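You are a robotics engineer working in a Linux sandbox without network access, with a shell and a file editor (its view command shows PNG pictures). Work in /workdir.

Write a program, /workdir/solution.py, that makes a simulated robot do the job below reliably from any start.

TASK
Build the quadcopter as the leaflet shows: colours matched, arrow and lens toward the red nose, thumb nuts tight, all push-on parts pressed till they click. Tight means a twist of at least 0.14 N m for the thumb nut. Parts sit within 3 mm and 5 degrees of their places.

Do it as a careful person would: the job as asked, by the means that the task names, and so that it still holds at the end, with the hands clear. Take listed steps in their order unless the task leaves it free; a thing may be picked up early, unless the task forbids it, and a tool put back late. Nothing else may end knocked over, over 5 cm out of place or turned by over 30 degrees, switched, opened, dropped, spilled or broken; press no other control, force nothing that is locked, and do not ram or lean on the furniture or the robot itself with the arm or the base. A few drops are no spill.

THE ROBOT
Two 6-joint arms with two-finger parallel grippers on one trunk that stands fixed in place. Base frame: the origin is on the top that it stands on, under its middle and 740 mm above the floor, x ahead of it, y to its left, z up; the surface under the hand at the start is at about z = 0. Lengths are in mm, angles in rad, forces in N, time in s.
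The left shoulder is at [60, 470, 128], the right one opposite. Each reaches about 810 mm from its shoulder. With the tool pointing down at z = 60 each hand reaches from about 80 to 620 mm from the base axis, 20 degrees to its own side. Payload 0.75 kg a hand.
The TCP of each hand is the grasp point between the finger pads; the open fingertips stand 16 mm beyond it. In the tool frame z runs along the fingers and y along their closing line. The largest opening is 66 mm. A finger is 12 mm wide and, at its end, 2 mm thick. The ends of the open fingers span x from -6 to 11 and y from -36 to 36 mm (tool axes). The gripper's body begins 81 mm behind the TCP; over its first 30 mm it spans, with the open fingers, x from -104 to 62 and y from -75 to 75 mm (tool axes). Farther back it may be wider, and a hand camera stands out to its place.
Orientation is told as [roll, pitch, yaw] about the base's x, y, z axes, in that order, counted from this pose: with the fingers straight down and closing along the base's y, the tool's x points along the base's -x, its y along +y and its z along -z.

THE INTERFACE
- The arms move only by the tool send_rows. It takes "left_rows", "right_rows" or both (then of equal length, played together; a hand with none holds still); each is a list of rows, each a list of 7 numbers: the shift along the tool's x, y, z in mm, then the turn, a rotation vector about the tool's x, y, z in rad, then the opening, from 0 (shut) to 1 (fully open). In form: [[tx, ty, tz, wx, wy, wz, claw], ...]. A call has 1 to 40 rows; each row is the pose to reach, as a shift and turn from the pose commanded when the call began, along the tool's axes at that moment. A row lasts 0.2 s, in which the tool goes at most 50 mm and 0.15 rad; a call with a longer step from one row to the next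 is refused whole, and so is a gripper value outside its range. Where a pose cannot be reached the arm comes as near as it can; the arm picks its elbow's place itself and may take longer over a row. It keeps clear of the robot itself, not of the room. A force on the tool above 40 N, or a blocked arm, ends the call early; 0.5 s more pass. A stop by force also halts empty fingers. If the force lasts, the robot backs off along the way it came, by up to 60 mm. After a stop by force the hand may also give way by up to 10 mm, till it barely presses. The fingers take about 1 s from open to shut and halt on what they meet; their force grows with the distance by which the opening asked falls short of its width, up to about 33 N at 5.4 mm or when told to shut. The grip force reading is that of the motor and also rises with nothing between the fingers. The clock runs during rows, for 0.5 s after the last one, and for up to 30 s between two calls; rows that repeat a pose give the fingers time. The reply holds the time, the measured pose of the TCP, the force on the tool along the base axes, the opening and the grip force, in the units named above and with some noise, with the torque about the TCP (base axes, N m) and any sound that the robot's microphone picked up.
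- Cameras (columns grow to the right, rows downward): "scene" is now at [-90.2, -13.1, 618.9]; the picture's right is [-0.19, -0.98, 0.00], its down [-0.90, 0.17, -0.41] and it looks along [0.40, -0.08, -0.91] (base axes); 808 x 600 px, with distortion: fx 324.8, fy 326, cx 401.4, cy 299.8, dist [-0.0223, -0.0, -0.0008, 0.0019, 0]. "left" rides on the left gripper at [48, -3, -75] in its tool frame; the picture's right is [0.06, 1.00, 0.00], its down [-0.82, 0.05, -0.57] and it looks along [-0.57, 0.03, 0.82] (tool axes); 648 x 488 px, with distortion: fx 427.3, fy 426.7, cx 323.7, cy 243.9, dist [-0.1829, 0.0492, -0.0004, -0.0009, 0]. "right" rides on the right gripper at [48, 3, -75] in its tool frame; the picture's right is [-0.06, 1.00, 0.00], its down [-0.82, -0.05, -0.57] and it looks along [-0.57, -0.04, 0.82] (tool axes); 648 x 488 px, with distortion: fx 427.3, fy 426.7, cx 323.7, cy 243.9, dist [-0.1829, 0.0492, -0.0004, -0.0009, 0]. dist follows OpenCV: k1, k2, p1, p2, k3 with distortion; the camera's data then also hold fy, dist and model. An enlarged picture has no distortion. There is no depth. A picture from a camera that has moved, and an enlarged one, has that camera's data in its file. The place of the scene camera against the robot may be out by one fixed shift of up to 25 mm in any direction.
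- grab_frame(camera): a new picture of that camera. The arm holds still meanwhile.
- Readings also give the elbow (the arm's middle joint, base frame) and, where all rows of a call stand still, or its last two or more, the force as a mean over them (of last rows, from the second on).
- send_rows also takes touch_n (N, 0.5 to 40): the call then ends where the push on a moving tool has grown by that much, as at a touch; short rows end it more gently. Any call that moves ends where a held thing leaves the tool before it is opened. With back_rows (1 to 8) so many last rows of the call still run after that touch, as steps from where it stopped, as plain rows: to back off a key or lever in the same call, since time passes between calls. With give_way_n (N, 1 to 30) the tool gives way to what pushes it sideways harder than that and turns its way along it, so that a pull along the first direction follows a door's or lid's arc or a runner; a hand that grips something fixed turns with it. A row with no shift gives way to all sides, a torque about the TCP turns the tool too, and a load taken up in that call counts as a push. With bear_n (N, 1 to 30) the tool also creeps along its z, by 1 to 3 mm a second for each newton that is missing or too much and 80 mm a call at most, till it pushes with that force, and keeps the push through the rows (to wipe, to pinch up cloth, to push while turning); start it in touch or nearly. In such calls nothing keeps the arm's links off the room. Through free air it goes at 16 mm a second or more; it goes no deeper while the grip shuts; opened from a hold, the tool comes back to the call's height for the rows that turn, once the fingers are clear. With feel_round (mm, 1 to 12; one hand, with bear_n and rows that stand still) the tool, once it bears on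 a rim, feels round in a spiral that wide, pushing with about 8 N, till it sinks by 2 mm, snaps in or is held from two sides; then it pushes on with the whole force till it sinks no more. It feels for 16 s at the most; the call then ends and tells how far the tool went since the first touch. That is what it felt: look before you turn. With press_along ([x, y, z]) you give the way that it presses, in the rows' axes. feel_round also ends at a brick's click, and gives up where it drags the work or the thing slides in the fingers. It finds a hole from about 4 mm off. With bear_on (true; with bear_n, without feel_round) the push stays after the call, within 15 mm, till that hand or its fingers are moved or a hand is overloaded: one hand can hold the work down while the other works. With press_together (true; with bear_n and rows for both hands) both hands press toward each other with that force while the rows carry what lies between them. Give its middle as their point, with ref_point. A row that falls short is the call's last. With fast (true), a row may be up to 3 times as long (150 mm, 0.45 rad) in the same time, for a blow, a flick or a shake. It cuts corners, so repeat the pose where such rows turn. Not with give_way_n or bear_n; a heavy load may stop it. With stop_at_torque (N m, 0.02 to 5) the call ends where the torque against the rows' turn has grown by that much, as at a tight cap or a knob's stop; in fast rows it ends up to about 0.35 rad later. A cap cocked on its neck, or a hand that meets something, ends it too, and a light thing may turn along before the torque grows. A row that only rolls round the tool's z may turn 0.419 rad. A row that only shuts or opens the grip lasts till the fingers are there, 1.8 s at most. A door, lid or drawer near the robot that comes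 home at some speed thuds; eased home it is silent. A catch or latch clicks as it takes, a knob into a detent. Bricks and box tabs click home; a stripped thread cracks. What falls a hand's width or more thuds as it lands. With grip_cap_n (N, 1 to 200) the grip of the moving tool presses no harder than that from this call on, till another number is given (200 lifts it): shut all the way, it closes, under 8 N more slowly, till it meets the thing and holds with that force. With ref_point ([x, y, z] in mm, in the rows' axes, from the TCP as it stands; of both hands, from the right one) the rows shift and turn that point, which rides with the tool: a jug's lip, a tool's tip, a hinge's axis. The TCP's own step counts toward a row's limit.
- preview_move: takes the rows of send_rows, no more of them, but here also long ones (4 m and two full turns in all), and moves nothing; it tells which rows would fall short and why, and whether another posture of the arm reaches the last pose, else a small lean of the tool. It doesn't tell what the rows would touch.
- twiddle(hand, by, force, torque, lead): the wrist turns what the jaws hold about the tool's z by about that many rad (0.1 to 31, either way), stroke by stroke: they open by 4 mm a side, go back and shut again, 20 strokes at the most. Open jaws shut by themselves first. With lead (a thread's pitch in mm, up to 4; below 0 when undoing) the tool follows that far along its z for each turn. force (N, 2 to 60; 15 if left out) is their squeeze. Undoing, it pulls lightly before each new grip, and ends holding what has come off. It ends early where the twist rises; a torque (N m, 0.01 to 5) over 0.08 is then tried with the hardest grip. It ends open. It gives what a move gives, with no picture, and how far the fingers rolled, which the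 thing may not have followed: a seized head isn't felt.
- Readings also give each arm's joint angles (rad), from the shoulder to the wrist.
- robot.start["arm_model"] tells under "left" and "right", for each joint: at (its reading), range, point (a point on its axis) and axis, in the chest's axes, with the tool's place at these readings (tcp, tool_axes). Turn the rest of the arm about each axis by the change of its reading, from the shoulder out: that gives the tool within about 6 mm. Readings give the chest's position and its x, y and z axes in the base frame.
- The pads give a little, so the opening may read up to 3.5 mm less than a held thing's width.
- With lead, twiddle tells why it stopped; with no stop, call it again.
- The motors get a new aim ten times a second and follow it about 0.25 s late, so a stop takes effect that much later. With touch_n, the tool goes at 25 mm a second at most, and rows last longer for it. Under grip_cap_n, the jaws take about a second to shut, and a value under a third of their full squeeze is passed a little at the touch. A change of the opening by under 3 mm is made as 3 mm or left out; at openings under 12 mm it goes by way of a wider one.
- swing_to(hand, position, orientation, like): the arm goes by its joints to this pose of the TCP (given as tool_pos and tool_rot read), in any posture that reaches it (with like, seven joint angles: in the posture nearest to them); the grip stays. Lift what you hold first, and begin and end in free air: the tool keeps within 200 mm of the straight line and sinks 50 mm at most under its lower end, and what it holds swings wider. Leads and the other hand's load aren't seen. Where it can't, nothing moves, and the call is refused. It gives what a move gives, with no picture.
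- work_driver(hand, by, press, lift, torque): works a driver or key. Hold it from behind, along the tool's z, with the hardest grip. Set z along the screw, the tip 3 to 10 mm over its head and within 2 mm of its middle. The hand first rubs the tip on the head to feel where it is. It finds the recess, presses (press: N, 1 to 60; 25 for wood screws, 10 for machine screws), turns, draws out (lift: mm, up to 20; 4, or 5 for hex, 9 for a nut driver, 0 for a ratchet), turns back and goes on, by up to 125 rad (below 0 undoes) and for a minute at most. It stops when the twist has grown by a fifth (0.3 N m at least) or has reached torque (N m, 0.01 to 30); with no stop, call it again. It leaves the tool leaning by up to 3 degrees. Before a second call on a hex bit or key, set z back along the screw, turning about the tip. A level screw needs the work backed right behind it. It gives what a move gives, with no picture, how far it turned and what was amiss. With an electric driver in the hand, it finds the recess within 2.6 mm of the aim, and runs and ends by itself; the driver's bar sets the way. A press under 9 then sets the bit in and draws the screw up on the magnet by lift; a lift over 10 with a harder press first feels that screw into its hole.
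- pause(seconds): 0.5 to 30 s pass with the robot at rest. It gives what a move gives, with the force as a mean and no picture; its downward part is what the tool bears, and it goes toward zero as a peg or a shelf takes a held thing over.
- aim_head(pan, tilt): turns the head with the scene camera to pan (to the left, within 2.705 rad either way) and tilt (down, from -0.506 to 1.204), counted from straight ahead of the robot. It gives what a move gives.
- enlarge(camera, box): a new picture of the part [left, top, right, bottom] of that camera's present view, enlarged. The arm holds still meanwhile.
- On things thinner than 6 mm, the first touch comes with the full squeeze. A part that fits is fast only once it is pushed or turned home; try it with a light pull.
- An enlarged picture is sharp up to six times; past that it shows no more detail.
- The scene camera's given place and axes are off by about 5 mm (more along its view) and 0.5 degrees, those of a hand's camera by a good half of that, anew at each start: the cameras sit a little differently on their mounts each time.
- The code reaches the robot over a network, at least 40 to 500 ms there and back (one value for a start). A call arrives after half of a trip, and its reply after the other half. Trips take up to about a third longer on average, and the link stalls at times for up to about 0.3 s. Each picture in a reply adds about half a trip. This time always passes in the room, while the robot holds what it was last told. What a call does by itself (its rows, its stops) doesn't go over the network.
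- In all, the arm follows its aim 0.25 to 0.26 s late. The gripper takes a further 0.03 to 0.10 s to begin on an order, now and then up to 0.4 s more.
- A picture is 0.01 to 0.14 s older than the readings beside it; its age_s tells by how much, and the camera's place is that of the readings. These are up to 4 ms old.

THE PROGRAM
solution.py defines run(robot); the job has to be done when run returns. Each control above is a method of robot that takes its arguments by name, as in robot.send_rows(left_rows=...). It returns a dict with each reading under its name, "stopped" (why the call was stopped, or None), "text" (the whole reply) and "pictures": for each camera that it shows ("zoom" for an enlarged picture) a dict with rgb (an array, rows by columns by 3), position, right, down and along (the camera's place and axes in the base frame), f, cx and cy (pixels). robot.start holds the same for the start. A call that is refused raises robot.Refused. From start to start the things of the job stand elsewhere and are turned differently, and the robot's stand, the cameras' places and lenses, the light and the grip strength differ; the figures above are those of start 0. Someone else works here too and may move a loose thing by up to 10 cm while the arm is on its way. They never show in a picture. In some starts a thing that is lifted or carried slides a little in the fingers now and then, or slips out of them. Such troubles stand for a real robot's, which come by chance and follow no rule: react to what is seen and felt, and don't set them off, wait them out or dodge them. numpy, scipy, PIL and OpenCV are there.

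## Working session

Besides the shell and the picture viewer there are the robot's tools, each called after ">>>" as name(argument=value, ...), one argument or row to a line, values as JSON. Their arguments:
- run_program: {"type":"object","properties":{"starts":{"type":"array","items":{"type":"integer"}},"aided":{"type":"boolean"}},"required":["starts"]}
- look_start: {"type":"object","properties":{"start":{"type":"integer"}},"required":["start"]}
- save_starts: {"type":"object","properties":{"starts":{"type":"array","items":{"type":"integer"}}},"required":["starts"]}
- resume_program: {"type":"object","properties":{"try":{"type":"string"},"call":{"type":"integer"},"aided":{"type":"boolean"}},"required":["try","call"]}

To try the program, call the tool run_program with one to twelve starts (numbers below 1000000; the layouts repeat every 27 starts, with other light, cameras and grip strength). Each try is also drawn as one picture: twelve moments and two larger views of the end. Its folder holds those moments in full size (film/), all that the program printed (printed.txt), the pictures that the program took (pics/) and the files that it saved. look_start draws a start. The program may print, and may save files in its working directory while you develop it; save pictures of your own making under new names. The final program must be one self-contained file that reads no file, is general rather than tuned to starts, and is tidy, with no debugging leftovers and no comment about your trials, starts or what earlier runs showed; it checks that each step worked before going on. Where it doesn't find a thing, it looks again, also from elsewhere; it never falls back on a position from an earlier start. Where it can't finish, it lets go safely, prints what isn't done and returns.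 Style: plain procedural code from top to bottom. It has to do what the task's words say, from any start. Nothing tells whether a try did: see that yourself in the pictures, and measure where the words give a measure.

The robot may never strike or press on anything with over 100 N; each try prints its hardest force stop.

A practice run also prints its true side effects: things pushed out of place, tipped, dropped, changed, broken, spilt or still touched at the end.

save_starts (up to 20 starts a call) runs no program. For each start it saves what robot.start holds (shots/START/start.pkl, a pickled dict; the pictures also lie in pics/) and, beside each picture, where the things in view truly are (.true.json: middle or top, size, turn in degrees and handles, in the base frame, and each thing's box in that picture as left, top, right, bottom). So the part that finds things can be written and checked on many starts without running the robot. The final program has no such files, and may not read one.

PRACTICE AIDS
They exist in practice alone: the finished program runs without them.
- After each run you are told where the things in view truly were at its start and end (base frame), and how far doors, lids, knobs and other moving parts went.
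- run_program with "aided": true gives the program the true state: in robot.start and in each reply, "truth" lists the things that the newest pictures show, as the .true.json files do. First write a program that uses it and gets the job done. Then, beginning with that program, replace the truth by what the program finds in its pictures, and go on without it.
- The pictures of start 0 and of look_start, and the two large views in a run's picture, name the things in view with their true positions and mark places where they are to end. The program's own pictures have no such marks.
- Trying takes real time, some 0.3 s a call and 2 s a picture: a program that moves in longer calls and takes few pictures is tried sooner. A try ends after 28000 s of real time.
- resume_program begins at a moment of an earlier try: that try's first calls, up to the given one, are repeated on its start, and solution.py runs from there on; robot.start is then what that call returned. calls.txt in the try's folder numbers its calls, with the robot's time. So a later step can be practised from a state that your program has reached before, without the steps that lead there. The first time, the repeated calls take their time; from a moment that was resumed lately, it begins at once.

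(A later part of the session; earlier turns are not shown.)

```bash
    """Fetches a part, puts it on its seat and makes it fast if it is to be."""
    hand, part = fetch(w, kind, corner)
    target = slide_on(w, hand, part, line_up(w, hand, part))
    part.update(place="drone", seat=shift(0, 0, 3 * (kind == "nut")) @ inv(w["body"]["pose"]) @ target_of(w, part))
    w["held"][hand] = None
    rebuild_drone(w)
    if kind == "nut":
        screw_down(w, hand, part)
    elif kind in ("arm", "deck"):
        push_home(w, hand, TIP, (3,), 3)
    else:
        part["fast"] = push_home(w, hand, TIP, (9, 13, 17, 20, 23, 26), 3)
    let_go(w, hand, 45)
    check_seat(w, hand, part)
    part["fast"] |= kind in ("arm", "deck")


def do_step(w, kind, corner):
    """Does what is left of a step."""
    prepare_site(w)
    part = on_seat(w, kind, corner)
    if part is None:
        put_on(w, kind, corner)
    elif kind == "nut":
        hand = hover_over(w, part, 17, NUT_OPENING, ROUND)
        grip_nut_anew(w, hand, part)
        screw_down(w, hand, part)
        let_go(w, hand, 45)
    elif kind in ("arm", "deck"):
        hover_over(w, part, 50, FULL_OPENING, ROUND)
        part["fast"] = True
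    else:
        press_from_above(w, part)


def recover(w):
    """After a setback: gets both hands free and clear of the work."""
    for hand in HANDS:
        part, tool = w["held"][hand], true_tool(w, hand)
        if part:
            w["held"][hand] = None
            set_jaws(w, hand, 0)
            if w["reply"][hand + "_opening"] > 3:
                w["held"][hand] = part
                sink(w, hand, TIP, 25 * UP, 3)
            else:
                lose(part, apply(tool @ part["grip"], part["middle"]))
        if not w["held"][hand] and tool[2, 3] < 110:
            let_go(w, hand, 70)
    for hand in HANDS:
        if w["held"][hand]:
            put_back(w, hand, w["held"][hand])


def put_back(w, hand, part):
    """Lays a held part on a free spot."""
    if part is w["body"]:
        goals = [w["site"]]
    else:
        if w["body"]["pose"] is None:
            search(w, w["body"])
        tool = true_tool(w, hand)
        goals = [goal for spot in free_spots(w, height_maps(w), part, tool[:3, 3], [hand], tool) for goal in layings(part, spot)]
    plans = carryings(height_maps(w), part, [(0, hand, inv(part["grip"]))], goals)
    if not plans:
        raise Setback(f"no place is found to lay down the {name_of(part)}")
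    make_room_for(w, hand)
    set_down(w, hand, part, plans[0][3])


def is_done(w, kind, corner):
    part = on_seat(w, kind, corner)
    return part is not None and part["fast"]


def build(w):
    """Takes the steps in their order; stops at one that fails again and again."""
    for kind, corner in STEPS:
        setbacks, shaken = 0, False
        while not is_done(w, kind, corner) or shaken:
            try:
                if shaken:
                    recover(w)
                    shaken = False
                else:
                    do_step(w, kind, corner)
            except (Setback, w["robot"].Refused) as trouble:
                print(f"{kind}: {trouble}")
                say('SETBACK', kind, corner, trouble)  #D
                checkpoint(w, 'setback')  #D
                setbacks, shaken = setbacks + 1, True
                if setbacks > SETBACKS_PER_STEP:
                    return
        checkpoint(w, f'{kind}{corner}')  #D


def finish(w):
    """Frees and parks the hands and tells what is not done."""
    for hand in HANDS:
        try:
            if w["held"][hand]:
                recover(w)
            park(w, hand)
        except (Setback, w["robot"].Refused) as trouble:
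            print(trouble)
    undone = [kind for kind, corner in STEPS if not is_done(w, kind, corner)]
    print("Not done: " + ", ".join(undone) if undone else "The quadcopter is built.")


E
cat > x20.py <<'E'
def run(robot):
    robot = Proxy(robot)
    if RESUME:
        w = restore(robot, RESUME)
        if 'setback' in RESUME:
            try: recover(w)
            except Setback as e: say('SETBACK in first recover', e); recover(w)
    else:
        w = new_world(robot)
        survey(w); say('missing', [name_of(p) for p in missing(w)]); checkpoint(w, 'survey')
    build(w)
    finish(w)
E
./mk.sh x20.py; python -m pyflakes ../solution.py 2>&1 | head; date
```

```text
python3.13: No module named pyflakes
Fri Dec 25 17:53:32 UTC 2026
```

```bash
cd /workdir/dev; ls; wc -l *.py; cat mk.sh; cat x20.py; cat dbg.py
```

```text
a_geo.py
b_solid.py
ba.pkl
ba.py
bun.py
bun1.py
bun2.py
c_colour.py
c_see.py
cal.pkl
cal1.py
cal2.py
cal3.py
d_kin.py
dbg.py
det1.py
det2.py
e1.py
e2.py
e3.py
e4.py
e5.py
e6.py
e7.py
e_parts.py
f_find.py
fing.py
fr.py
fr2.py
fr3.py
g_map.py
h_world.py
i_move.py
ini.py
j_plan.py
k_act.py
kin1.py
l_fit.py
l_nut.py
lay.py
lf.py
m_main.py
mk.sh
mont.py
off.py
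old
pm.py
poses.pkl
rep.py
stats.py
sv1.py
sv2.py
t1.py
v.py
x0.py
x1.py
x10.py
x10b.py
x11.py
x11b.py
x12.py
x12b.py
x13.py
x13b.py
x14.py
x14b.py
x15.py
x15b.py
x16.py
x16b.py
x17.py
x17b.py
x2.py
x20.py
x3.py
x4.py
x5.py
x6.py
x7.py
x8.py
x8b.py
x9.py
x9b.py
xlib.py
    64 a_geo.py
    39 b_solid.py
    64 ba.py
    49 bun.py
    29 bun1.py
    20 bun2.py
    36 c_colour.py
   155 c_see.py
    42 cal1.py
    31 cal2.py
    18 cal3.py
    49 d_kin.py
    44 dbg.py
    17 det1.py
    17 det2.py
    30 e1.py
    43 e2.py
    14 e3.py
    32 e4.py
    22 e5.py
    32 e6.py
    28 e7.py
   132 e_parts.py
   118 f_find.py
    63 fing.py
    12 fr.py
     8 fr2.py
     4 fr3.py
   247 g_map.py
    18 h_world.py
   210 i_move.py
    66 ini.py
   215 j_plan.py
   188 k_act.py
    16 kin1.py
   227 l_fit.py
    78 l_nut.py
    19 lay.py
    16 lf.py
   177 m_main.py
     9 mont.py
    32 off.py
    73 pm.py
    20 rep.py
    12 stats.py
    30 sv1.py
    11 sv2.py
    14 t1.py
    13 v.py
    32 x0.py
    18 x1.py
    90 x10.py
    32 x10b.py
    77 x11.py
    19 x11b.py
    70 x12.py
    12 x12b.py
    87 x13.py
    29 x13b.py
    79 x14.py
    21 x14b.py
    76 x15.py
    18 x15b.py
    70 x16.py
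    12 x16b.py
    79 x17.py
    21 x17b.py
    47 x2.py
    12 x20.py
    21 x3.py
    18 x4.py
    47 x5.py
    20 x6.py
    66 x7.py
    81 x8.py
    23 x8b.py
    62 x9.py
     4 x9b.py
    58 xlib.py
  4204 total
#!/bin/bash
# dev build: mk.sh main.py [resume checkpoint]
cd /workdir/dev
cat a_geo.py b_solid.py c_colour.py c_see.py d_kin.py e_parts.py f_find.py g_map.py h_world.py i_move.py j_plan.py k_act.py $(ls l_*.py m_*.py 2>/dev/null) dbg.py > ../solution.py
echo "RESUME = '$2'" >> ../solution.py
cat $1 >> ../solution.py
cat >> ../solution.py <<'E2'
_run = run
def run(robot):
    try: _run(robot)
    except Exception as e:
        import traceback; say(traceback.format_exc()); print('EXCEPTION', repr(e)[:200])
E2
python -m py_compile ../solution.py && rm -rf ../__pycache__
def run(robot):
    robot = Proxy(robot)
    if RESUME:
        w = restore(robot, RESUME)
        if 'setback' in RESUME:
            try: recover(w)
            except Setback as e: say('SETBACK in first recover', e); recover(w)
    else:
        w = new_world(robot)
        survey(w); say('missing', [name_of(p) for p in missing(w)]); checkpoint(w, 'survey')
    build(w)
    finish(w)
import pickle, time, os
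np.set_printoptions(precision=2, suppress=True, linewidth=200)
DBG = dict(calls=0, n=0, f=None, t0=time.time())
def say(*a):
    if DBG['f'] is None: DBG['f'] = open('dbg.txt', 'w')
    print(f"[{DBG['calls']}]", *[np.round(x, 2) if isinstance(x, (float, np.floating)) else x for x in a], file=DBG['f'], flush=True)
class Proxy:
    def __init__(s, r): s.r = r; s.start = r.start; s.Refused = r.Refused
    def __getattr__(s, name):
        f = getattr(s.r, name)
        def call(**k):
            DBG['calls'] += 1
            out = f(**k)
            if out.get('truth'): DBG['truth'] = out['truth']
            if name not in ('grab_frame', 'enlarge'):
                import re
                odd = [l for l in out['text'].split('\n') if not re.match(r'(time|stops so far|left_|right_|chest|head pan|truth|every row|left joints allow|right joints allow)', l) and l.strip()]
                if odd or out['stopped']: say(name, 'TEXT', out['stopped'], odd)
            return out
        return call
def dbg_reply(w, hand, reply, expected):
    if DBG.get('verbose'):
        say('   ', hand[0], 'tip', apply(true_tool(w, hand), TIP), 'dq', (joint_reading(w, hand) - expected) * 1000, 'F', reply[hand + '_wrist_force'], 'T', reply[hand + '_ft_torque'], 'open', reply[hand + '_opening'], reply[hand + '_grasp_force'])
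def dbg_pic(shot, tag, things=()):
    ims = []
    for pic in shot['pics']:
        I = np.ascontiguousarray(np.clip(pic['rgb'], 0, 255).astype(np.uint8)[:, :, ::-1])
        V = inv(shot['camera'])
        for k, (solids, T) in enumerate(things):
            r = outline(pic, solids, V @ T, [(s, V @ t) for j, (s, t) in enumerate(things) if j != k] + [(shot['jaws'], V @ shot['tool'])], 7)
            for q in to_pixels(pic, r['rays']): cv2.circle(I, (int(round(q[0] * 4)), int(round(q[1] * 4))), 4, ((255, 255, 0), (255, 0, 255), (0, 255, 255))[k % 3], -1, cv2.LINE_AA, 2)
        ims.append(cv2.resize(I, (648, 488), interpolation=cv2.INTER_AREA))
    cv2.imwrite(f"d{DBG['calls']:04d}_{tag}.jpg", np.hstack(ims), [cv2.IMWRITE_JPEG_QUALITY, 85])
def checkpoint(w, tag):
    say('CHECKPOINT', tag, 'cpu', round(time.process_time()), 'real', round(time.time() - DBG['t0']))
    pickle.dump((DBG['calls'], {k: ({a: b for a, b in v.items() if a not in ('pictures', 'truth')} if k == 'reply' else v) for k, v in w.items() if k not in ('robot', 'lens')}), open(f"ck{DBG['calls']:04d}_{tag}.pkl", 'wb'))
def restore(robot, path):
    DBG['calls'], w = pickle.load(open(path, 'rb')); w['robot'] = robot
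    w['lens'] = {h: picture(robot.r.grab_frame(camera=h)['pictures'][h]) for h in HANDS}; DBG['calls'] += 2
    return w
def deg(step): return np.r_[step[:3], np.degrees(step[3:])]
def dump(w, shot, tag):
    s = dict(shot, pics=[dict(p, rgb=p['rgb'].astype(np.uint8)) for p in shot['pics']])
    pickle.dump((s, {k: v for k, v in w.items() if k not in ('robot', 'lens', 'reply')}), open(f"s{DBG['calls']:04d}_{tag}.pkl", 'wb'))
```

```bash
cd /workdir/dev; cat a_geo.py b_solid.py c_colour.py
```

```text
"""Builds the quadcopter of the leaflet with two arms, guided by the hand cameras.

Poses are 4 x 4 matrices, lengths are in mm. Every part is modelled as a few convex solids whose
outlines are fitted to the pictures; the same fits teach how far the arms lie off their readings.
"""
import cv2
import numpy as np
from scipy.ndimage import gaussian_filter1d
from scipy.spatial import ConvexHull
from scipy.spatial.transform import Rotation

PI = np.pi
UP = np.array([0.0, 0.0, 1.0])
HANDS = ("left", "right")
inv = np.linalg.inv
norm = np.linalg.norm


# ---------------------------------------------------------------- poses

def shift(x, y=0.0, z=0.0):
    pose = np.eye(4)
    pose[:3, 3] = x if np.ndim(x) else (x, y, z)
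    return pose


def turn(x, y=0.0, z=0.0):
    pose = np.eye(4)
    pose[:3, :3] = cv2.Rodrigues(np.array(x if np.ndim(x) else (x, y, z), float))[0]
    return pose


def turn_of(pose):
    return Rotation.from_matrix(pose[:3, :3]).as_rotvec()


def apply(pose, points):
    return np.asarray(points, float) @ pose[:3, :3].T + pose[:3, 3]


def nudged(pose, step):
    """The pose shifted by step[:3] and turned about its own origin by step[3:], in base axes."""
    out = turn(step[3:]) @ pose
    out[:3, 3] = pose[:3, 3] + step[:3]
    return out


def gap(pose, goal):
    """The step that nudges pose into goal."""
    return np.r_[goal[:3, 3] - pose[:3, 3], turn_of(goal @ inv(pose))]


def yaw_of(pose):
    return np.arctan2(pose[1, 0] - pose[0, 1], pose[0, 0] + pose[1, 1])


def wrapped(angle, period=2 * PI):
    return (angle + period / 2) % period - period / 2


def unit(vectors):
    return vectors / np.maximum(norm(vectors, axis=-1, keepdims=True), 1e-9)


# ---------------------------------------------------------------- shapes

def solid(points, colour):
    """A convex solid: its corners, face planes and edges (two ends and two face normals each)."""
    points = np.array(points, float)
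    hull = ConvexHull(points)
    planes, face = np.unique(np.round(hull.equations, 4) + 0.0, axis=0, return_inverse=True)
    edges = [np.r_[points[tri[k - 1]], points[tri[k - 2]], hull.equations[i, :3], hull.equations[j, :3]]
             for i, tri in enumerate(hull.simplices) for k, j in enumerate(hull.neighbors[i])
             if j > i and face[i] != face[j]]
    middle = (points.min(0) + points.max(0)) / 2
    return dict(points=points, planes=planes, edges=np.array(edges), colour=colour,
                middle=middle, radius=norm(points - middle, axis=1).max())


def depth_in(solids, points):
    """How deep the deepest of the points lies in the solids; negative: about how far outside."""
    return max(-(points @ s["planes"][:, :3].T + s["planes"][:, 3]).max(1).min() for s in solids)


def block(x0, x1, y0, y1, z0, z1, bevel=0.0):
    low, high = np.array([x0, y0, z0], float), np.array([x1, y1, z1], float)
    signs = np.array([(i, j, k) for i in (-1, 1) for j in (-1, 1) for k in (-1, 1)])
    return np.vstack([(low + high) / 2 + signs * ((high - low) / 2 - bevel * (1 - axis)) for axis in np.eye(3)])


def lathe(profile, x=0.0, y=0.0, sides=20):
    angles = np.arange(sides) * 2 * PI / sides
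    return np.array([(x + r * np.cos(a), y + r * np.sin(a), z) for r, z in profile for a in angles])


def drum(r, z0, z1, x=0.0, y=0.0, bevel=0.0):
    return lathe([(r - bevel, z0), (r, z0 + bevel), (r, z1 - bevel), (r - bevel, z1)], x, y)


def slab(corners, z0, z1):
    return np.array([(x, s * y, z) for x, y in corners for s in (-1, 1) for z in (z0, z1)])


# ---------------------------------------------------------------- colours

MAT_RGB = np.array([126.0, 150.0, 123.0])
# hue and its tolerance (degrees), range of saturation, range of brightness
HUES = dict(orange=(-33, 20, 0.11, 1, 25, 300), red=(-2, 15, 0.15, 1, 25, 300), yellow=(-70, 22, 0.11, 1, 40, 300),
            purple=(64, 30, 0.07, 1, 20, 300), blue=(122, 25, 0.10, 1, 20, 300), green=(-146, 25, 0.15, 1, 20, 300),
            mat=(-130, 32, 0.045, 0.16, 45, 300), black=(0, 999, -1, 0.12, -50, 78), grey=(0, 75, -1, 0.12, 60, 300),
            white=(0, 999, -1, 0.07, 150, 300))
DARK = ["black", "finger"]


def ramp(value, width):
    return np.clip(0.5 + value / width, 0, 1)


def likeness(rgb, colour):
    """How well (0 to 1) white-balanced pixels match a named colour."""
    hue, tolerance, sat_low, sat_high, dim, bright = HUES[colour]
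    total = rgb.sum(-1)
    u, v = (rgb[..., 0] - rgb[..., 1]) / (total + 30), (rgb[..., 2] - rgb[..., 1]) / (total + 30)
    sat = np.hypot(u, v)
    like = ramp(tolerance - np.abs(wrapped(np.degrees(np.arctan2(v, u)) - hue, 360)), 12)
    if colour == "grey":
        like = ramp(u + v + 0.06, 0.05)
    return (like * ramp(sat - sat_low, 0.04) * ramp(sat_high - sat, 0.04)
            * ramp(total / 3 - dim, 24) * ramp(bright - total / 3, 24))


def white_balance(rgb):
    """Gains that bring the mat in a picture to its usual colour."""
    pixels = rgb[::4, ::4].reshape(-1, 3)
    red, green, blue = pixels.T
    mat = pixels[(green > 60) & (green > 1.03 * red) & (green < 1.45 * red) & (green > 1.07 * blue) & (green < 1.6 * blue)]
    return (MAT_RGB / np.median(mat, 0) if len(mat) > 200 else np.ones(3)).astype(np.float32)
```

```bash
cd /workdir/dev; cat c_see.py d_kin.py e_parts.py
```

```text
# ---------------------------------------------------------------- seeing

def picture(raw):
    """A camera picture with its lens data."""
    rgb = raw["rgb"].astype(np.float32)
    return dict(rgb=rgb, f=raw["f"], fy=raw.get("fy", raw["f"]), cx=raw["cx"], cy=raw["cy"],
                dist=np.array(raw.get("dist", np.zeros(5)), float), gain=white_balance(rgb))


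def to_pixels(pic, rays):
    """Pixel positions of rays given as (x / z, y / z) in the camera's frame."""
    x, y = rays[..., 0], rays[..., 1]
    k1, k2, p1, p2, _ = pic["dist"]
    r2 = x * x + y * y
    radial = 1 + r2 * (k1 + r2 * k2)
    return np.stack([pic["cx"] + pic["f"] * (x * radial + 2 * p1 * x * y + p2 * (r2 + 2 * x * x)),
                     pic["cy"] + pic["fy"] * (y * radial + 2 * p2 * x * y + p1 * (r2 + 2 * y * y))], -1)


def to_rays(pic, pixels):
    lens = np.array([[pic["f"], 0, pic["cx"]], [0, pic["fy"], pic["cy"]], [0, 0, 1]])
    return cv2.undistortPoints(np.array(pixels, float).reshape(-1, 1, 2), lens, pic["dist"]).reshape(-1, 2)


def in_frame(pic, pixels, margin):
    rows, cols = pic["rgb"].shape[:2]
    return ((pixels > margin) & (pixels < (cols - 1 - margin, rows - 1 - margin))).all(-1)


def first_hits(things, rays):
    """Depth and running number of the first solid on each ray; things are (solids, pose in the camera)."""
    depth, which, number = np.full(len(rays), np.inf), np.full(len(rays), -1), 0
    rays = np.c_[rays, np.ones(len(rays))]
    square = (rays * rays).sum(1)
    for solids, pose in things:
        eye, ways = inv(pose)[:3, 3], rays @ pose[:3, :3]
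        for s in solids:
            to_middle = s["middle"] - eye
            near = np.flatnonzero(to_middle @ to_middle - (ways @ to_middle) ** 2 / square < s["radius"] ** 2)
            if len(near):
                slope = ways[near] @ s["planes"][:, :3].T
                t = -(s["planes"][:, :3] @ eye + s["planes"][:, 3]) / np.where(slope == 0, 1e-12, slope)
                enter, leave = np.where(slope < 0, t, 0).max(1), np.where(slope < 0, np.inf, t).min(1)
                hit = (enter < leave) & (enter < depth[near])
                depth[near[hit]], which[near[hit]] = enter[hit], number
            number += 1
    return depth, which


def outline(pic, solids, pose, others=(), step=5.0):
    """Visible points on the solids' outlines, about step pixels apart; poses are in the camera's frame."""
    eye = inv(pose)[:3, 3]
    edges = np.vstack([s["edges"] for s in solids])
    owner = np.repeat(np.arange(len(solids)), [len(s["edges"]) for s in solids])
    sight = edges[:, :3] - eye
    rim = ((sight * edges[:, 6:9]).sum(1) > 0) != ((sight * edges[:, 9:]).sum(1) > 0)
    a, b = apply(pose, edges[:, :3]), apply(pose, edges[:, 3:6])
    rim &= (a[:, 2] > 8) & (b[:, 2] > 8)
    edges, owner, a, b = edges[rim], owner[rim], a[rim], b[rim]
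    along = b[:, :2] / b[:, 2:] - a[:, :2] / a[:, 2:]
    length = np.minimum(norm(along, axis=1) * pic["f"], 1500)
    ends = np.cumsum(length)
    marks = np.arange(step / 2, length.sum(), step)
    i = np.searchsorted(ends, marks)
    points = edges[i, 3:6] + (edges[i, :3] - edges[i, 3:6]) * ((ends[i] - marks) / length[i])[:, None]
    seen = apply(pose, points)
    rays, owner = seen[:, :2] / seen[:, 2:], owner[i]
    normals = unit(along[i, ::-1] * (1, -1))
    centres = apply(pose, [s["points"].mean(0) for s in solids])[owner]
    outward = (normals * (seen[:, 2:] * rays - centres[:, :2] + rays * (centres[:, 2:] - seen[:, 2:]))).sum(1)
    normals *= np.sign(outward)[:, None]
    keep = in_frame(pic, to_pixels(pic, rays), 4) & (norm(rays, axis=1) < 1.3)
    points, rays, normals, owner, depth = points[keep], rays[keep], normals[keep], owner[keep], seen[keep, 2]
    things = [(solids, pose), *others]
    colours = np.array([s["colour"] for group, _ in things for s in group] + ["mat"])
    hit_depth, hit = first_hits(things, np.vstack([rays + normals * d / pic["f"] for d in (-0.7, 2.0)]))
    inner, outer = colours[hit].reshape(2, -1)
    keep = (hit[:len(rays)] == owner) & (inner != outer) & (hit_depth[len(rays):] > depth * (1 - 8 / pic["f"]) - 1)
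    keep &= (inner != "vague") & (inner != "side") & (outer != "vague") & ~(np.isin(inner, DARK) & np.isin(outer, DARK))
    return dict(points=points[keep], rays=rays[keep], normals=normals[keep], owner=owner[keep],
                inner=inner[keep], outer=outer[keep])


def edge_candidates(pic, rim, reach):
    """Up to four likely edges across each outline point: their offsets in pixels and their merits."""
    offsets = np.arange(-reach - 4, reach + 5)
    line = rim["rays"][:, None] + rim["normals"][:, None] * offsets[:, None] / pic["f"]
    sideways = rim["normals"][:, None, ::-1] * (1, -1) / pic["f"]
    profile = 0
    for k in (-1.2, 0, 1.2):
        pixels = to_pixels(pic, line + k * sideways).astype(np.float32)
        profile = profile + cv2.remap(pic["rgb"], pixels, None, cv2.INTER_CUBIC, borderMode=cv2.BORDER_REPLICATE) / 3
    slope = norm(gaussian_filter1d(profile, 0.9, axis=1, order=1), axis=2)
    inner, outer = np.ones((2, *slope.shape))
    for colour in set(rim["inner"]) & set(HUES):
        rows = rim["inner"] == colour
        like = likeness(profile[rows] * pic["gain"], colour)
        inner[rows] = 0.08 + 0.92 * like
        outer[rows] = 1 - 0.92 * like
    for colour in set(rim["outer"]) & set(HUES):
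        rows = rim["outer"] == colour
        like = likeness(profile[rows] * pic["gain"], colour)
        outer[rows] *= 0.4 + 0.6 * like
        inner[rows] *= 1 - 0.6 * like * ~np.isin(rim["inner"][rows], ["steel"])[:, None]
    before, here, after = slope[:, 3:-5], slope[:, 4:-4], slope[:, 5:-3]
    merit = ((here >= before) & (here > after)) * here ** 2 / (here ** 2 + 6.0 ** 2)
    merit = merit * np.maximum(inner[:, 1:-7], inner[:, 2:-6]) * np.maximum(outer[:, 7:-1], outer[:, 6:-2])
    merit *= np.sqrt(here / np.maximum(cv2.dilate(here, np.ones((1, 9))), 1e-6))
    place = offsets[4:-4] + np.clip((after - before) / (2 * (2 * here - before - after) + 1e-6), -0.5, 0.5)
    best = np.argsort(-merit, axis=1)[:, :4]
    return np.take_along_axis(place, best, 1), np.take_along_axis(merit, best, 1)


def edge_slopes(view, pose, points, normals, focal):
    """The outline points' rays, their pixels per mm, and how a nudge of the pose moves them across their edges."""
    seen = apply(view @ pose, points)
    rays, scale = seen[:, :2] / seen[:, 2:], focal / seen[:, 2]
    pull = (np.c_[normals, -(normals * rays).sum(1)] * scale[:, None]) @ view[:3, :3]
    return rays, scale, np.c_[pull, np.cross(points @ pose[:3, :3].T, pull)]


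def fit(pics, camera, solids, pose, spread, others=(), reaches=(14, 6, 3), axes=None, prior=None):
    """Moves pose till the solids' outlines lie on the pictures' edges.

    spread tells how far (mm, rad, along axes) the pose may be from prior. Returns the pose, the share of
    the outline that was found, the number of outline points and the information matrix of the pictures.
    """
    prior = pose if prior is None else prior
    basis = np.kron(np.eye(2), np.eye(3) if axes is None else axes[:3, :3])
    stiffness = basis @ np.diag(1 / np.square(spread)) @ basis.T
    view = inv(camera)
    others = [(group, view @ place) for group, place in others]
    for reach in reaches:
        columns = []
        for pic in pics:
            rim = outline(pic, solids, view @ pose, others, 7.0 if reach > 6 else 4.0)
            if len(rim["rays"]):
                columns.append((rim["points"], rim["rays"], rim["normals"], np.full(len(rim["rays"]), pic["f"]),
                                np.isin(rim["inner"], list(HUES)), *edge_candidates(pic, rim, reach)))
        if sum(len(c[0]) for c in columns) < 8:
            return pose, 0.0, 0, np.zeros((6, 6))
        points, rays, normals, focal, coloured, places, merits = (np.concatenate(c) for c in zip(*columns))
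        for width in np.geomspace(reach * 0.7, max(reach * 0.2, 0.8), 5):
            now, scale, slopes = edge_slopes(view, pose, points, normals, focal)
            misses = places - (((now - rays) * normals).sum(1) * focal)[:, None]
            weights = merits / (1 + misses ** 2 / (width ** 2 + (0.12 * scale[:, None]) ** 2)) ** 2
            best = weights.argmax(1)[:, None]
            miss, found = np.take_along_axis(misses, best, 1)[:, 0], np.take_along_axis(weights, best, 1)[:, 0]
            weight = found / (0.16 + (0.08 * scale) ** 2 + 0.1 * width ** 2) * min(1, 60 / len(points))
            information = slopes.T * weight @ slopes
            pose = nudged(pose, np.linalg.solve(information + stiffness,
                                                slopes.T * weight @ miss + stiffness @ gap(pose, prior)))
    return pose, float(np.average(np.minimum(found * 2, 1), weights=0.2 + coloured)), len(found), information


# ---------------------------------------------------------------- the arms

SHOULDER = dict(left=np.array([60.0, 470.0, 128.0]), right=np.array([60.0, -470.0, 128.0]))
UPPER_ARM, FOREARM, WRIST_TO_TCP = np.array([59.55, 0.0, 300.0]), 300.0, 200.0
FINGERS_DOWN = np.diag([-1.0, 1.0, -1.0, 1.0])
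JOINT_AXES = np.array([UP, (0, 1, 0), (0, 1, 0), UP, (0, 1, 0), UP])
JOINT_LOW = np.array([-3.05, -1.81, 0.04, -3.05, -1.83, -3.05])
JOINT_HIGH = np.array([3.05, 1.22, 3.10, 3.05, 2.19, 3.05])


def links(hand, joints):
    """The frames after each of the six joints, and then the tool's."""
    offsets = (SHOULDER[hand], (0, 0, 0), UPPER_ARM, FOREARM * UP, (0, 0, 0), (0, 0, 0))
    frames = [np.eye(4)]
    for offset, axis, angle in zip(offsets, JOINT_AXES, joints):
        frames.append(frames[-1] @ shift(offset) @ turn(axis * angle))
    return frames[1:] + [frames[-1] @ shift(0, 0, WRIST_TO_TCP)]


def jacobian(hand, joints):
    frames = links(hand, joints)
    axes = np.array([frame[:3, :3] @ axis for frame, axis in zip(frames, JOINT_AXES)])
    return np.c_[np.cross(axes, [frames[6][:3, 3] - frame[:3, 3] for frame in frames[:6]]), axes].T


def joints_for(hand, tool):
    """The joint angles (elbow up) that put the tool there; the arm stretched out if it is too far."""
    x, y, z = tool[:3, 3] - WRIST_TO_TCP * tool[:3, 2] - SHOULDER[hand]
    upper, span = norm(UPPER_ARM), norm((x, y, z))
    bend = np.arccos(np.clip((span ** 2 - upper ** 2 - FOREARM ** 2) / (2 * upper * FOREARM), -1, 1))
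    lean = np.arctan2(np.hypot(x, y), z) - np.arctan2(FOREARM * np.sin(bend), upper + FOREARM * np.cos(bend))
    waist, crank = np.arctan2(y, x), np.arctan2(UPPER_ARM[0], UPPER_ARM[2])
    w = (turn(0, 0, waist) @ turn(0, lean + bend, 0)).T @ tool
    return np.array([waist, lean - crank, bend + crank, np.arctan2(w[1, 2], w[0, 2]),
                     np.arccos(np.clip(w[2, 2], -1, 1)), np.arctan2(w[2, 1], -w[2, 0])])


def lever(offset):
    """Carries a small shift and turn over to a point at this offset."""
    matrix = np.eye(6)
    matrix[:3, 3:] = np.cross(offset, np.eye(3))
    return matrix


def weight_levers(hand, joints):
    """The levers (in 100 mm) by which the hand's weight turns each joint."""
    return -(lever(-120 * links(hand, joints)[6][:3, 2]) @ jacobian(hand, joints))[2] / 100


# ---------------------------------------------------------------- the parts

STUD_CIRCLE, MOTOR_REACH, DECK_TOP = 48.0, 62.0, 21.0
CORNERS = [turn(0, 0, PI / 4 + k * PI / 2) for k in range(4)]
TRAYS = dict(controller=0.0, canopy=0.0, battery=-50.0, camera=47.0, antenna=-85.0)
CORNER_COLOURS = ("purple", "orange", "purple", "orange")
FINGER = [(9.25, -0.06, 15.75), (9.25, 1.49, 15.75), (-0.78, -0.06, 15.75), (-0.78, 1.49, 15.75),
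          (19.5, 5.7, -40.8), (19.5, 29.7, -40.8), (-28.7, 7.75, -60.8), (-28.7, 60, -60.8)]


def lobe(x0, x1, r, z0, z1):
    angles = np.arange(4) * PI / 6
    return slab([(x0, r), *zip(x1 + r * np.cos(angles), r * np.sin(angles))], z0, z1)


def rounded(x0, x1, y, corner, z0, z1):
    return slab([(x + side * corner * a, y - corner * b) for x, side in ((x0, 1), (x1, -1))
                 for a, b in ((0, 1), (0.3, 0.3), (1, 0))], z0, z1)


def fingers(opening, colour="finger"):
    return [solid([(x, side * (opening / 2 + y), z) for x, y, z in FINGER], colour) for side in (-1, 1)]


def body_shape(_):
    shape = [(slab([(29.8, 14), (14, 29.8), (-29.8, 14), (-14, 29.8)], 2.75, 8), "black"),
             (slab([(30.5, 12.8), (61.9, 12.8), (81.7, 0.01)], 3.5, 7.4), "red"), (drum(15, 0, 2.75), "vague")]
    for corner, colour in zip(CORNERS, CORNER_COLOURS):
        shape += [(apply(corner, points), name) for points, name in (
            (lobe(20, STUD_CIRCLE, 14, 3, 7.6), "black"),
            (block(33, 55, 9.4, 12.45, 8, 12, 0.6), colour), (block(33, 55, -12.45, -9.4, 8, 12, 0.6), colour),
            (lathe([(2.5, 8), (2.5, 27.8), (1.7, 28.8)], STUD_CIRCLE), "steel"))]
    return shape


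def arm_shape(colour):
    x = MOTOR_REACH
    return [(block(-10, x, -9.05, 9.05, 0, 9.05, 0.5), colour), (drum(14.2, 0, 9.05, x, 0, 0.5), colour),
            (drum(5, -8, 0, x, 0, 0.5), colour), (drum(11, 9.05, 13.1, x), "vague"),
            (drum(12.95, 13.1, 28.2, x, 0, 1.05), "black"), (lathe([(2.5, 28.2), (2.5, 34.5), (1.5, 36.2)], x), "steel"),
            (drum(3.08, 9.05, 9.07), "hole"), (block(20, x - 11, -2.6, 2.6, 9.05, 10.2), "vague")]


def deck_shape(_):
    shape = []
    for z0, z1, colour in ((3.6, 3.85, "grey"), (0, 3.6, "side")):
        shape += [(rounded(-74, 60, 22, 6, z0, z1), colour), (block(-22, 22, -28, 28, z0, z1), colour),
                  (lobe(50, 85, 10, z0, z1) * (-1, 1, 1), colour)]
        shape += [(apply(corner, lobe(20, STUD_CIRCLE, 10, z0, z1)), colour) for corner in CORNERS]
    shape += [(apply(corner, drum(3.12, 3.85, 4, STUD_CIRCLE)), "hole") for corner in CORNERS]
    for kind, length, width, top in (("controller", 17.9, 17.9, 8), ("camera", 12.9, 12.9, 8), ("battery", 22.9, 17.9, 14)):
        for k, (out, half) in enumerate([(length, width - 2.5), (width, length)] * 2):
            wall = shift(TRAYS[kind]) @ turn(0, 0, k * PI / 2)
            shape += [(apply(wall, block(out - 1.5, out, -half, half, 3.85, top - 0.05)), "side"),
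                      (apply(wall, block(out - 1.5, out, -half, half, top - 0.05, top)), "top")]
    return shape + [(lathe([(2.5, 3.85), (2.5, 10.6), (1.3, 12.4)], TRAYS["antenna"]), "yellow")]


def nut_shape(_):
    return [(drum(7, 0, 3), "side"), (drum(9.75, 3, 13), "steel"),
            (drum(9.63, 13, 13.02), "top"), (drum(2.9, 13.02, 13.04), "hole")]


def controller_shape(_):
    return [(block(-15, 15, -15, 15, 0, 8.8, 1), "black"), (block(-15, 15, -15, 15, 8.8, 13.2, 0.5), "green"),
            (slab([(12, 0.01), (2, 8.1)], 13.2, 13.3), "white"), (slab([(-8, 3), (2, 3)], 13.2, 13.3), "white")]


def canopy_shape(_):
    return [(np.vstack([rounded(-half, half, half, 3, z0, z1)
                        for half, z0, z1 in ((21, 0, 15.5), (17.6, 21, 21), (10.25, 24.2, 24.2))]), "yellow")]


def battery_shape(_):
    return [(block(-20, 20, -15, 15, 0, 26, 2), "blue")]


def camera_shape(_):
    lens = lathe([(6.4, 10), (6.4, 17.7), (4.8, 19.2)])
    return [(block(-10, 10, -10, 10, 0, 22, 1.2), "red"), (apply(shift(0, 0, 14) @ turn(0, PI / 2, 0), lens), "black")]


def antenna_shape(_):
    return [(drum(7.93, 0, 8.9, bevel=0.5), "black"), (drum(7.93, 8.9, 15.9, bevel=1.2), "black"),
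            (drum(2.1, 15.9, 36.3), "black"), (drum(6.83, 36.3, 46, bevel=1.1), "black")]


def propeller_shape(colour):
    twist = turn(0.36 if colour == "orange" else -0.36, 0, 0)
    blade = apply(shift(0, 0, 5.6) @ twist, slab([(6, 1.85), (14, 6.45), (27, 7.9), (41, 6.25), (50, 2.5)], -0.5, 0.5))
    hub = lathe([(7.45, 0), (7.45, 10.85), (6.9, 14.3), (4.75, 16.9), (0.5, 17.75)])
    return [(hub, colour), (blade, colour), (blade * (-1, -1, 1), colour)]


SHAPES = dict(body=body_shape, arm=arm_shape, deck=deck_shape, nut=nut_shape, controller=controller_shape,
              canopy=canopy_shape, battery=battery_shape, camera=camera_shape, antenna=antenna_shape,
              propeller=propeller_shape)
# kind, the colour that it is looked for by, how many there are
KIT = [("body", "red", 1), ("arm", "orange", 2), ("arm", "purple", 2), ("deck", "grey", 1), ("nut", "top", 4),
       ("controller", "green", 1), ("canopy", "yellow", 1), ("battery", "blue", 1), ("camera", "red", 1),
       ("antenna", "black", 1), ("propeller", "orange", 2), ("propeller", "purple", 2)]
# the turn about its z after which a part looks the same, where that is not a full one
SYMMETRY = dict(nut=0, antenna=0, canopy=PI / 2, battery=PI, propeller=PI)


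def resting(solids, tilt):
    """The pose of a part that lies on the table at this tilt, with its middle over the origin."""
    points = apply(tilt, np.vstack([s["points"] for s in solids]))
    return shift(-(points.min(0) + points.max(0)) * (0.5, 0.5, 0) - UP * points[:, 2].min()) @ tilt


def name_of(part):
    return (part["colour"] + " ") * (part["kind"] in ("arm", "propeller")) + part["kind"]


def middle_of(part):
    return apply(part["pose"], part["middle"])


def bulk(solids):
    points = np.vstack([s["points"] for s in solids])
    middle = (points.min(0) + points.max(0)) / 2
    return dict(solids=solids, middle=middle, radius=norm(points - middle, axis=1).max())


def new_part(kind, colour):
    solids = [solid(points, name) for points, name in SHAPES[kind](colour)]
    rest = resting(solids, turn(0, dict(arm=-0.1, antenna=PI / 2 + 0.035).get(kind, 0), 0))
    return dict(kind=kind, colour=colour, upright=rest, rest=rest, place="table", pose=None, merit=0.0, failed=[],
                **bulk(solids))
```

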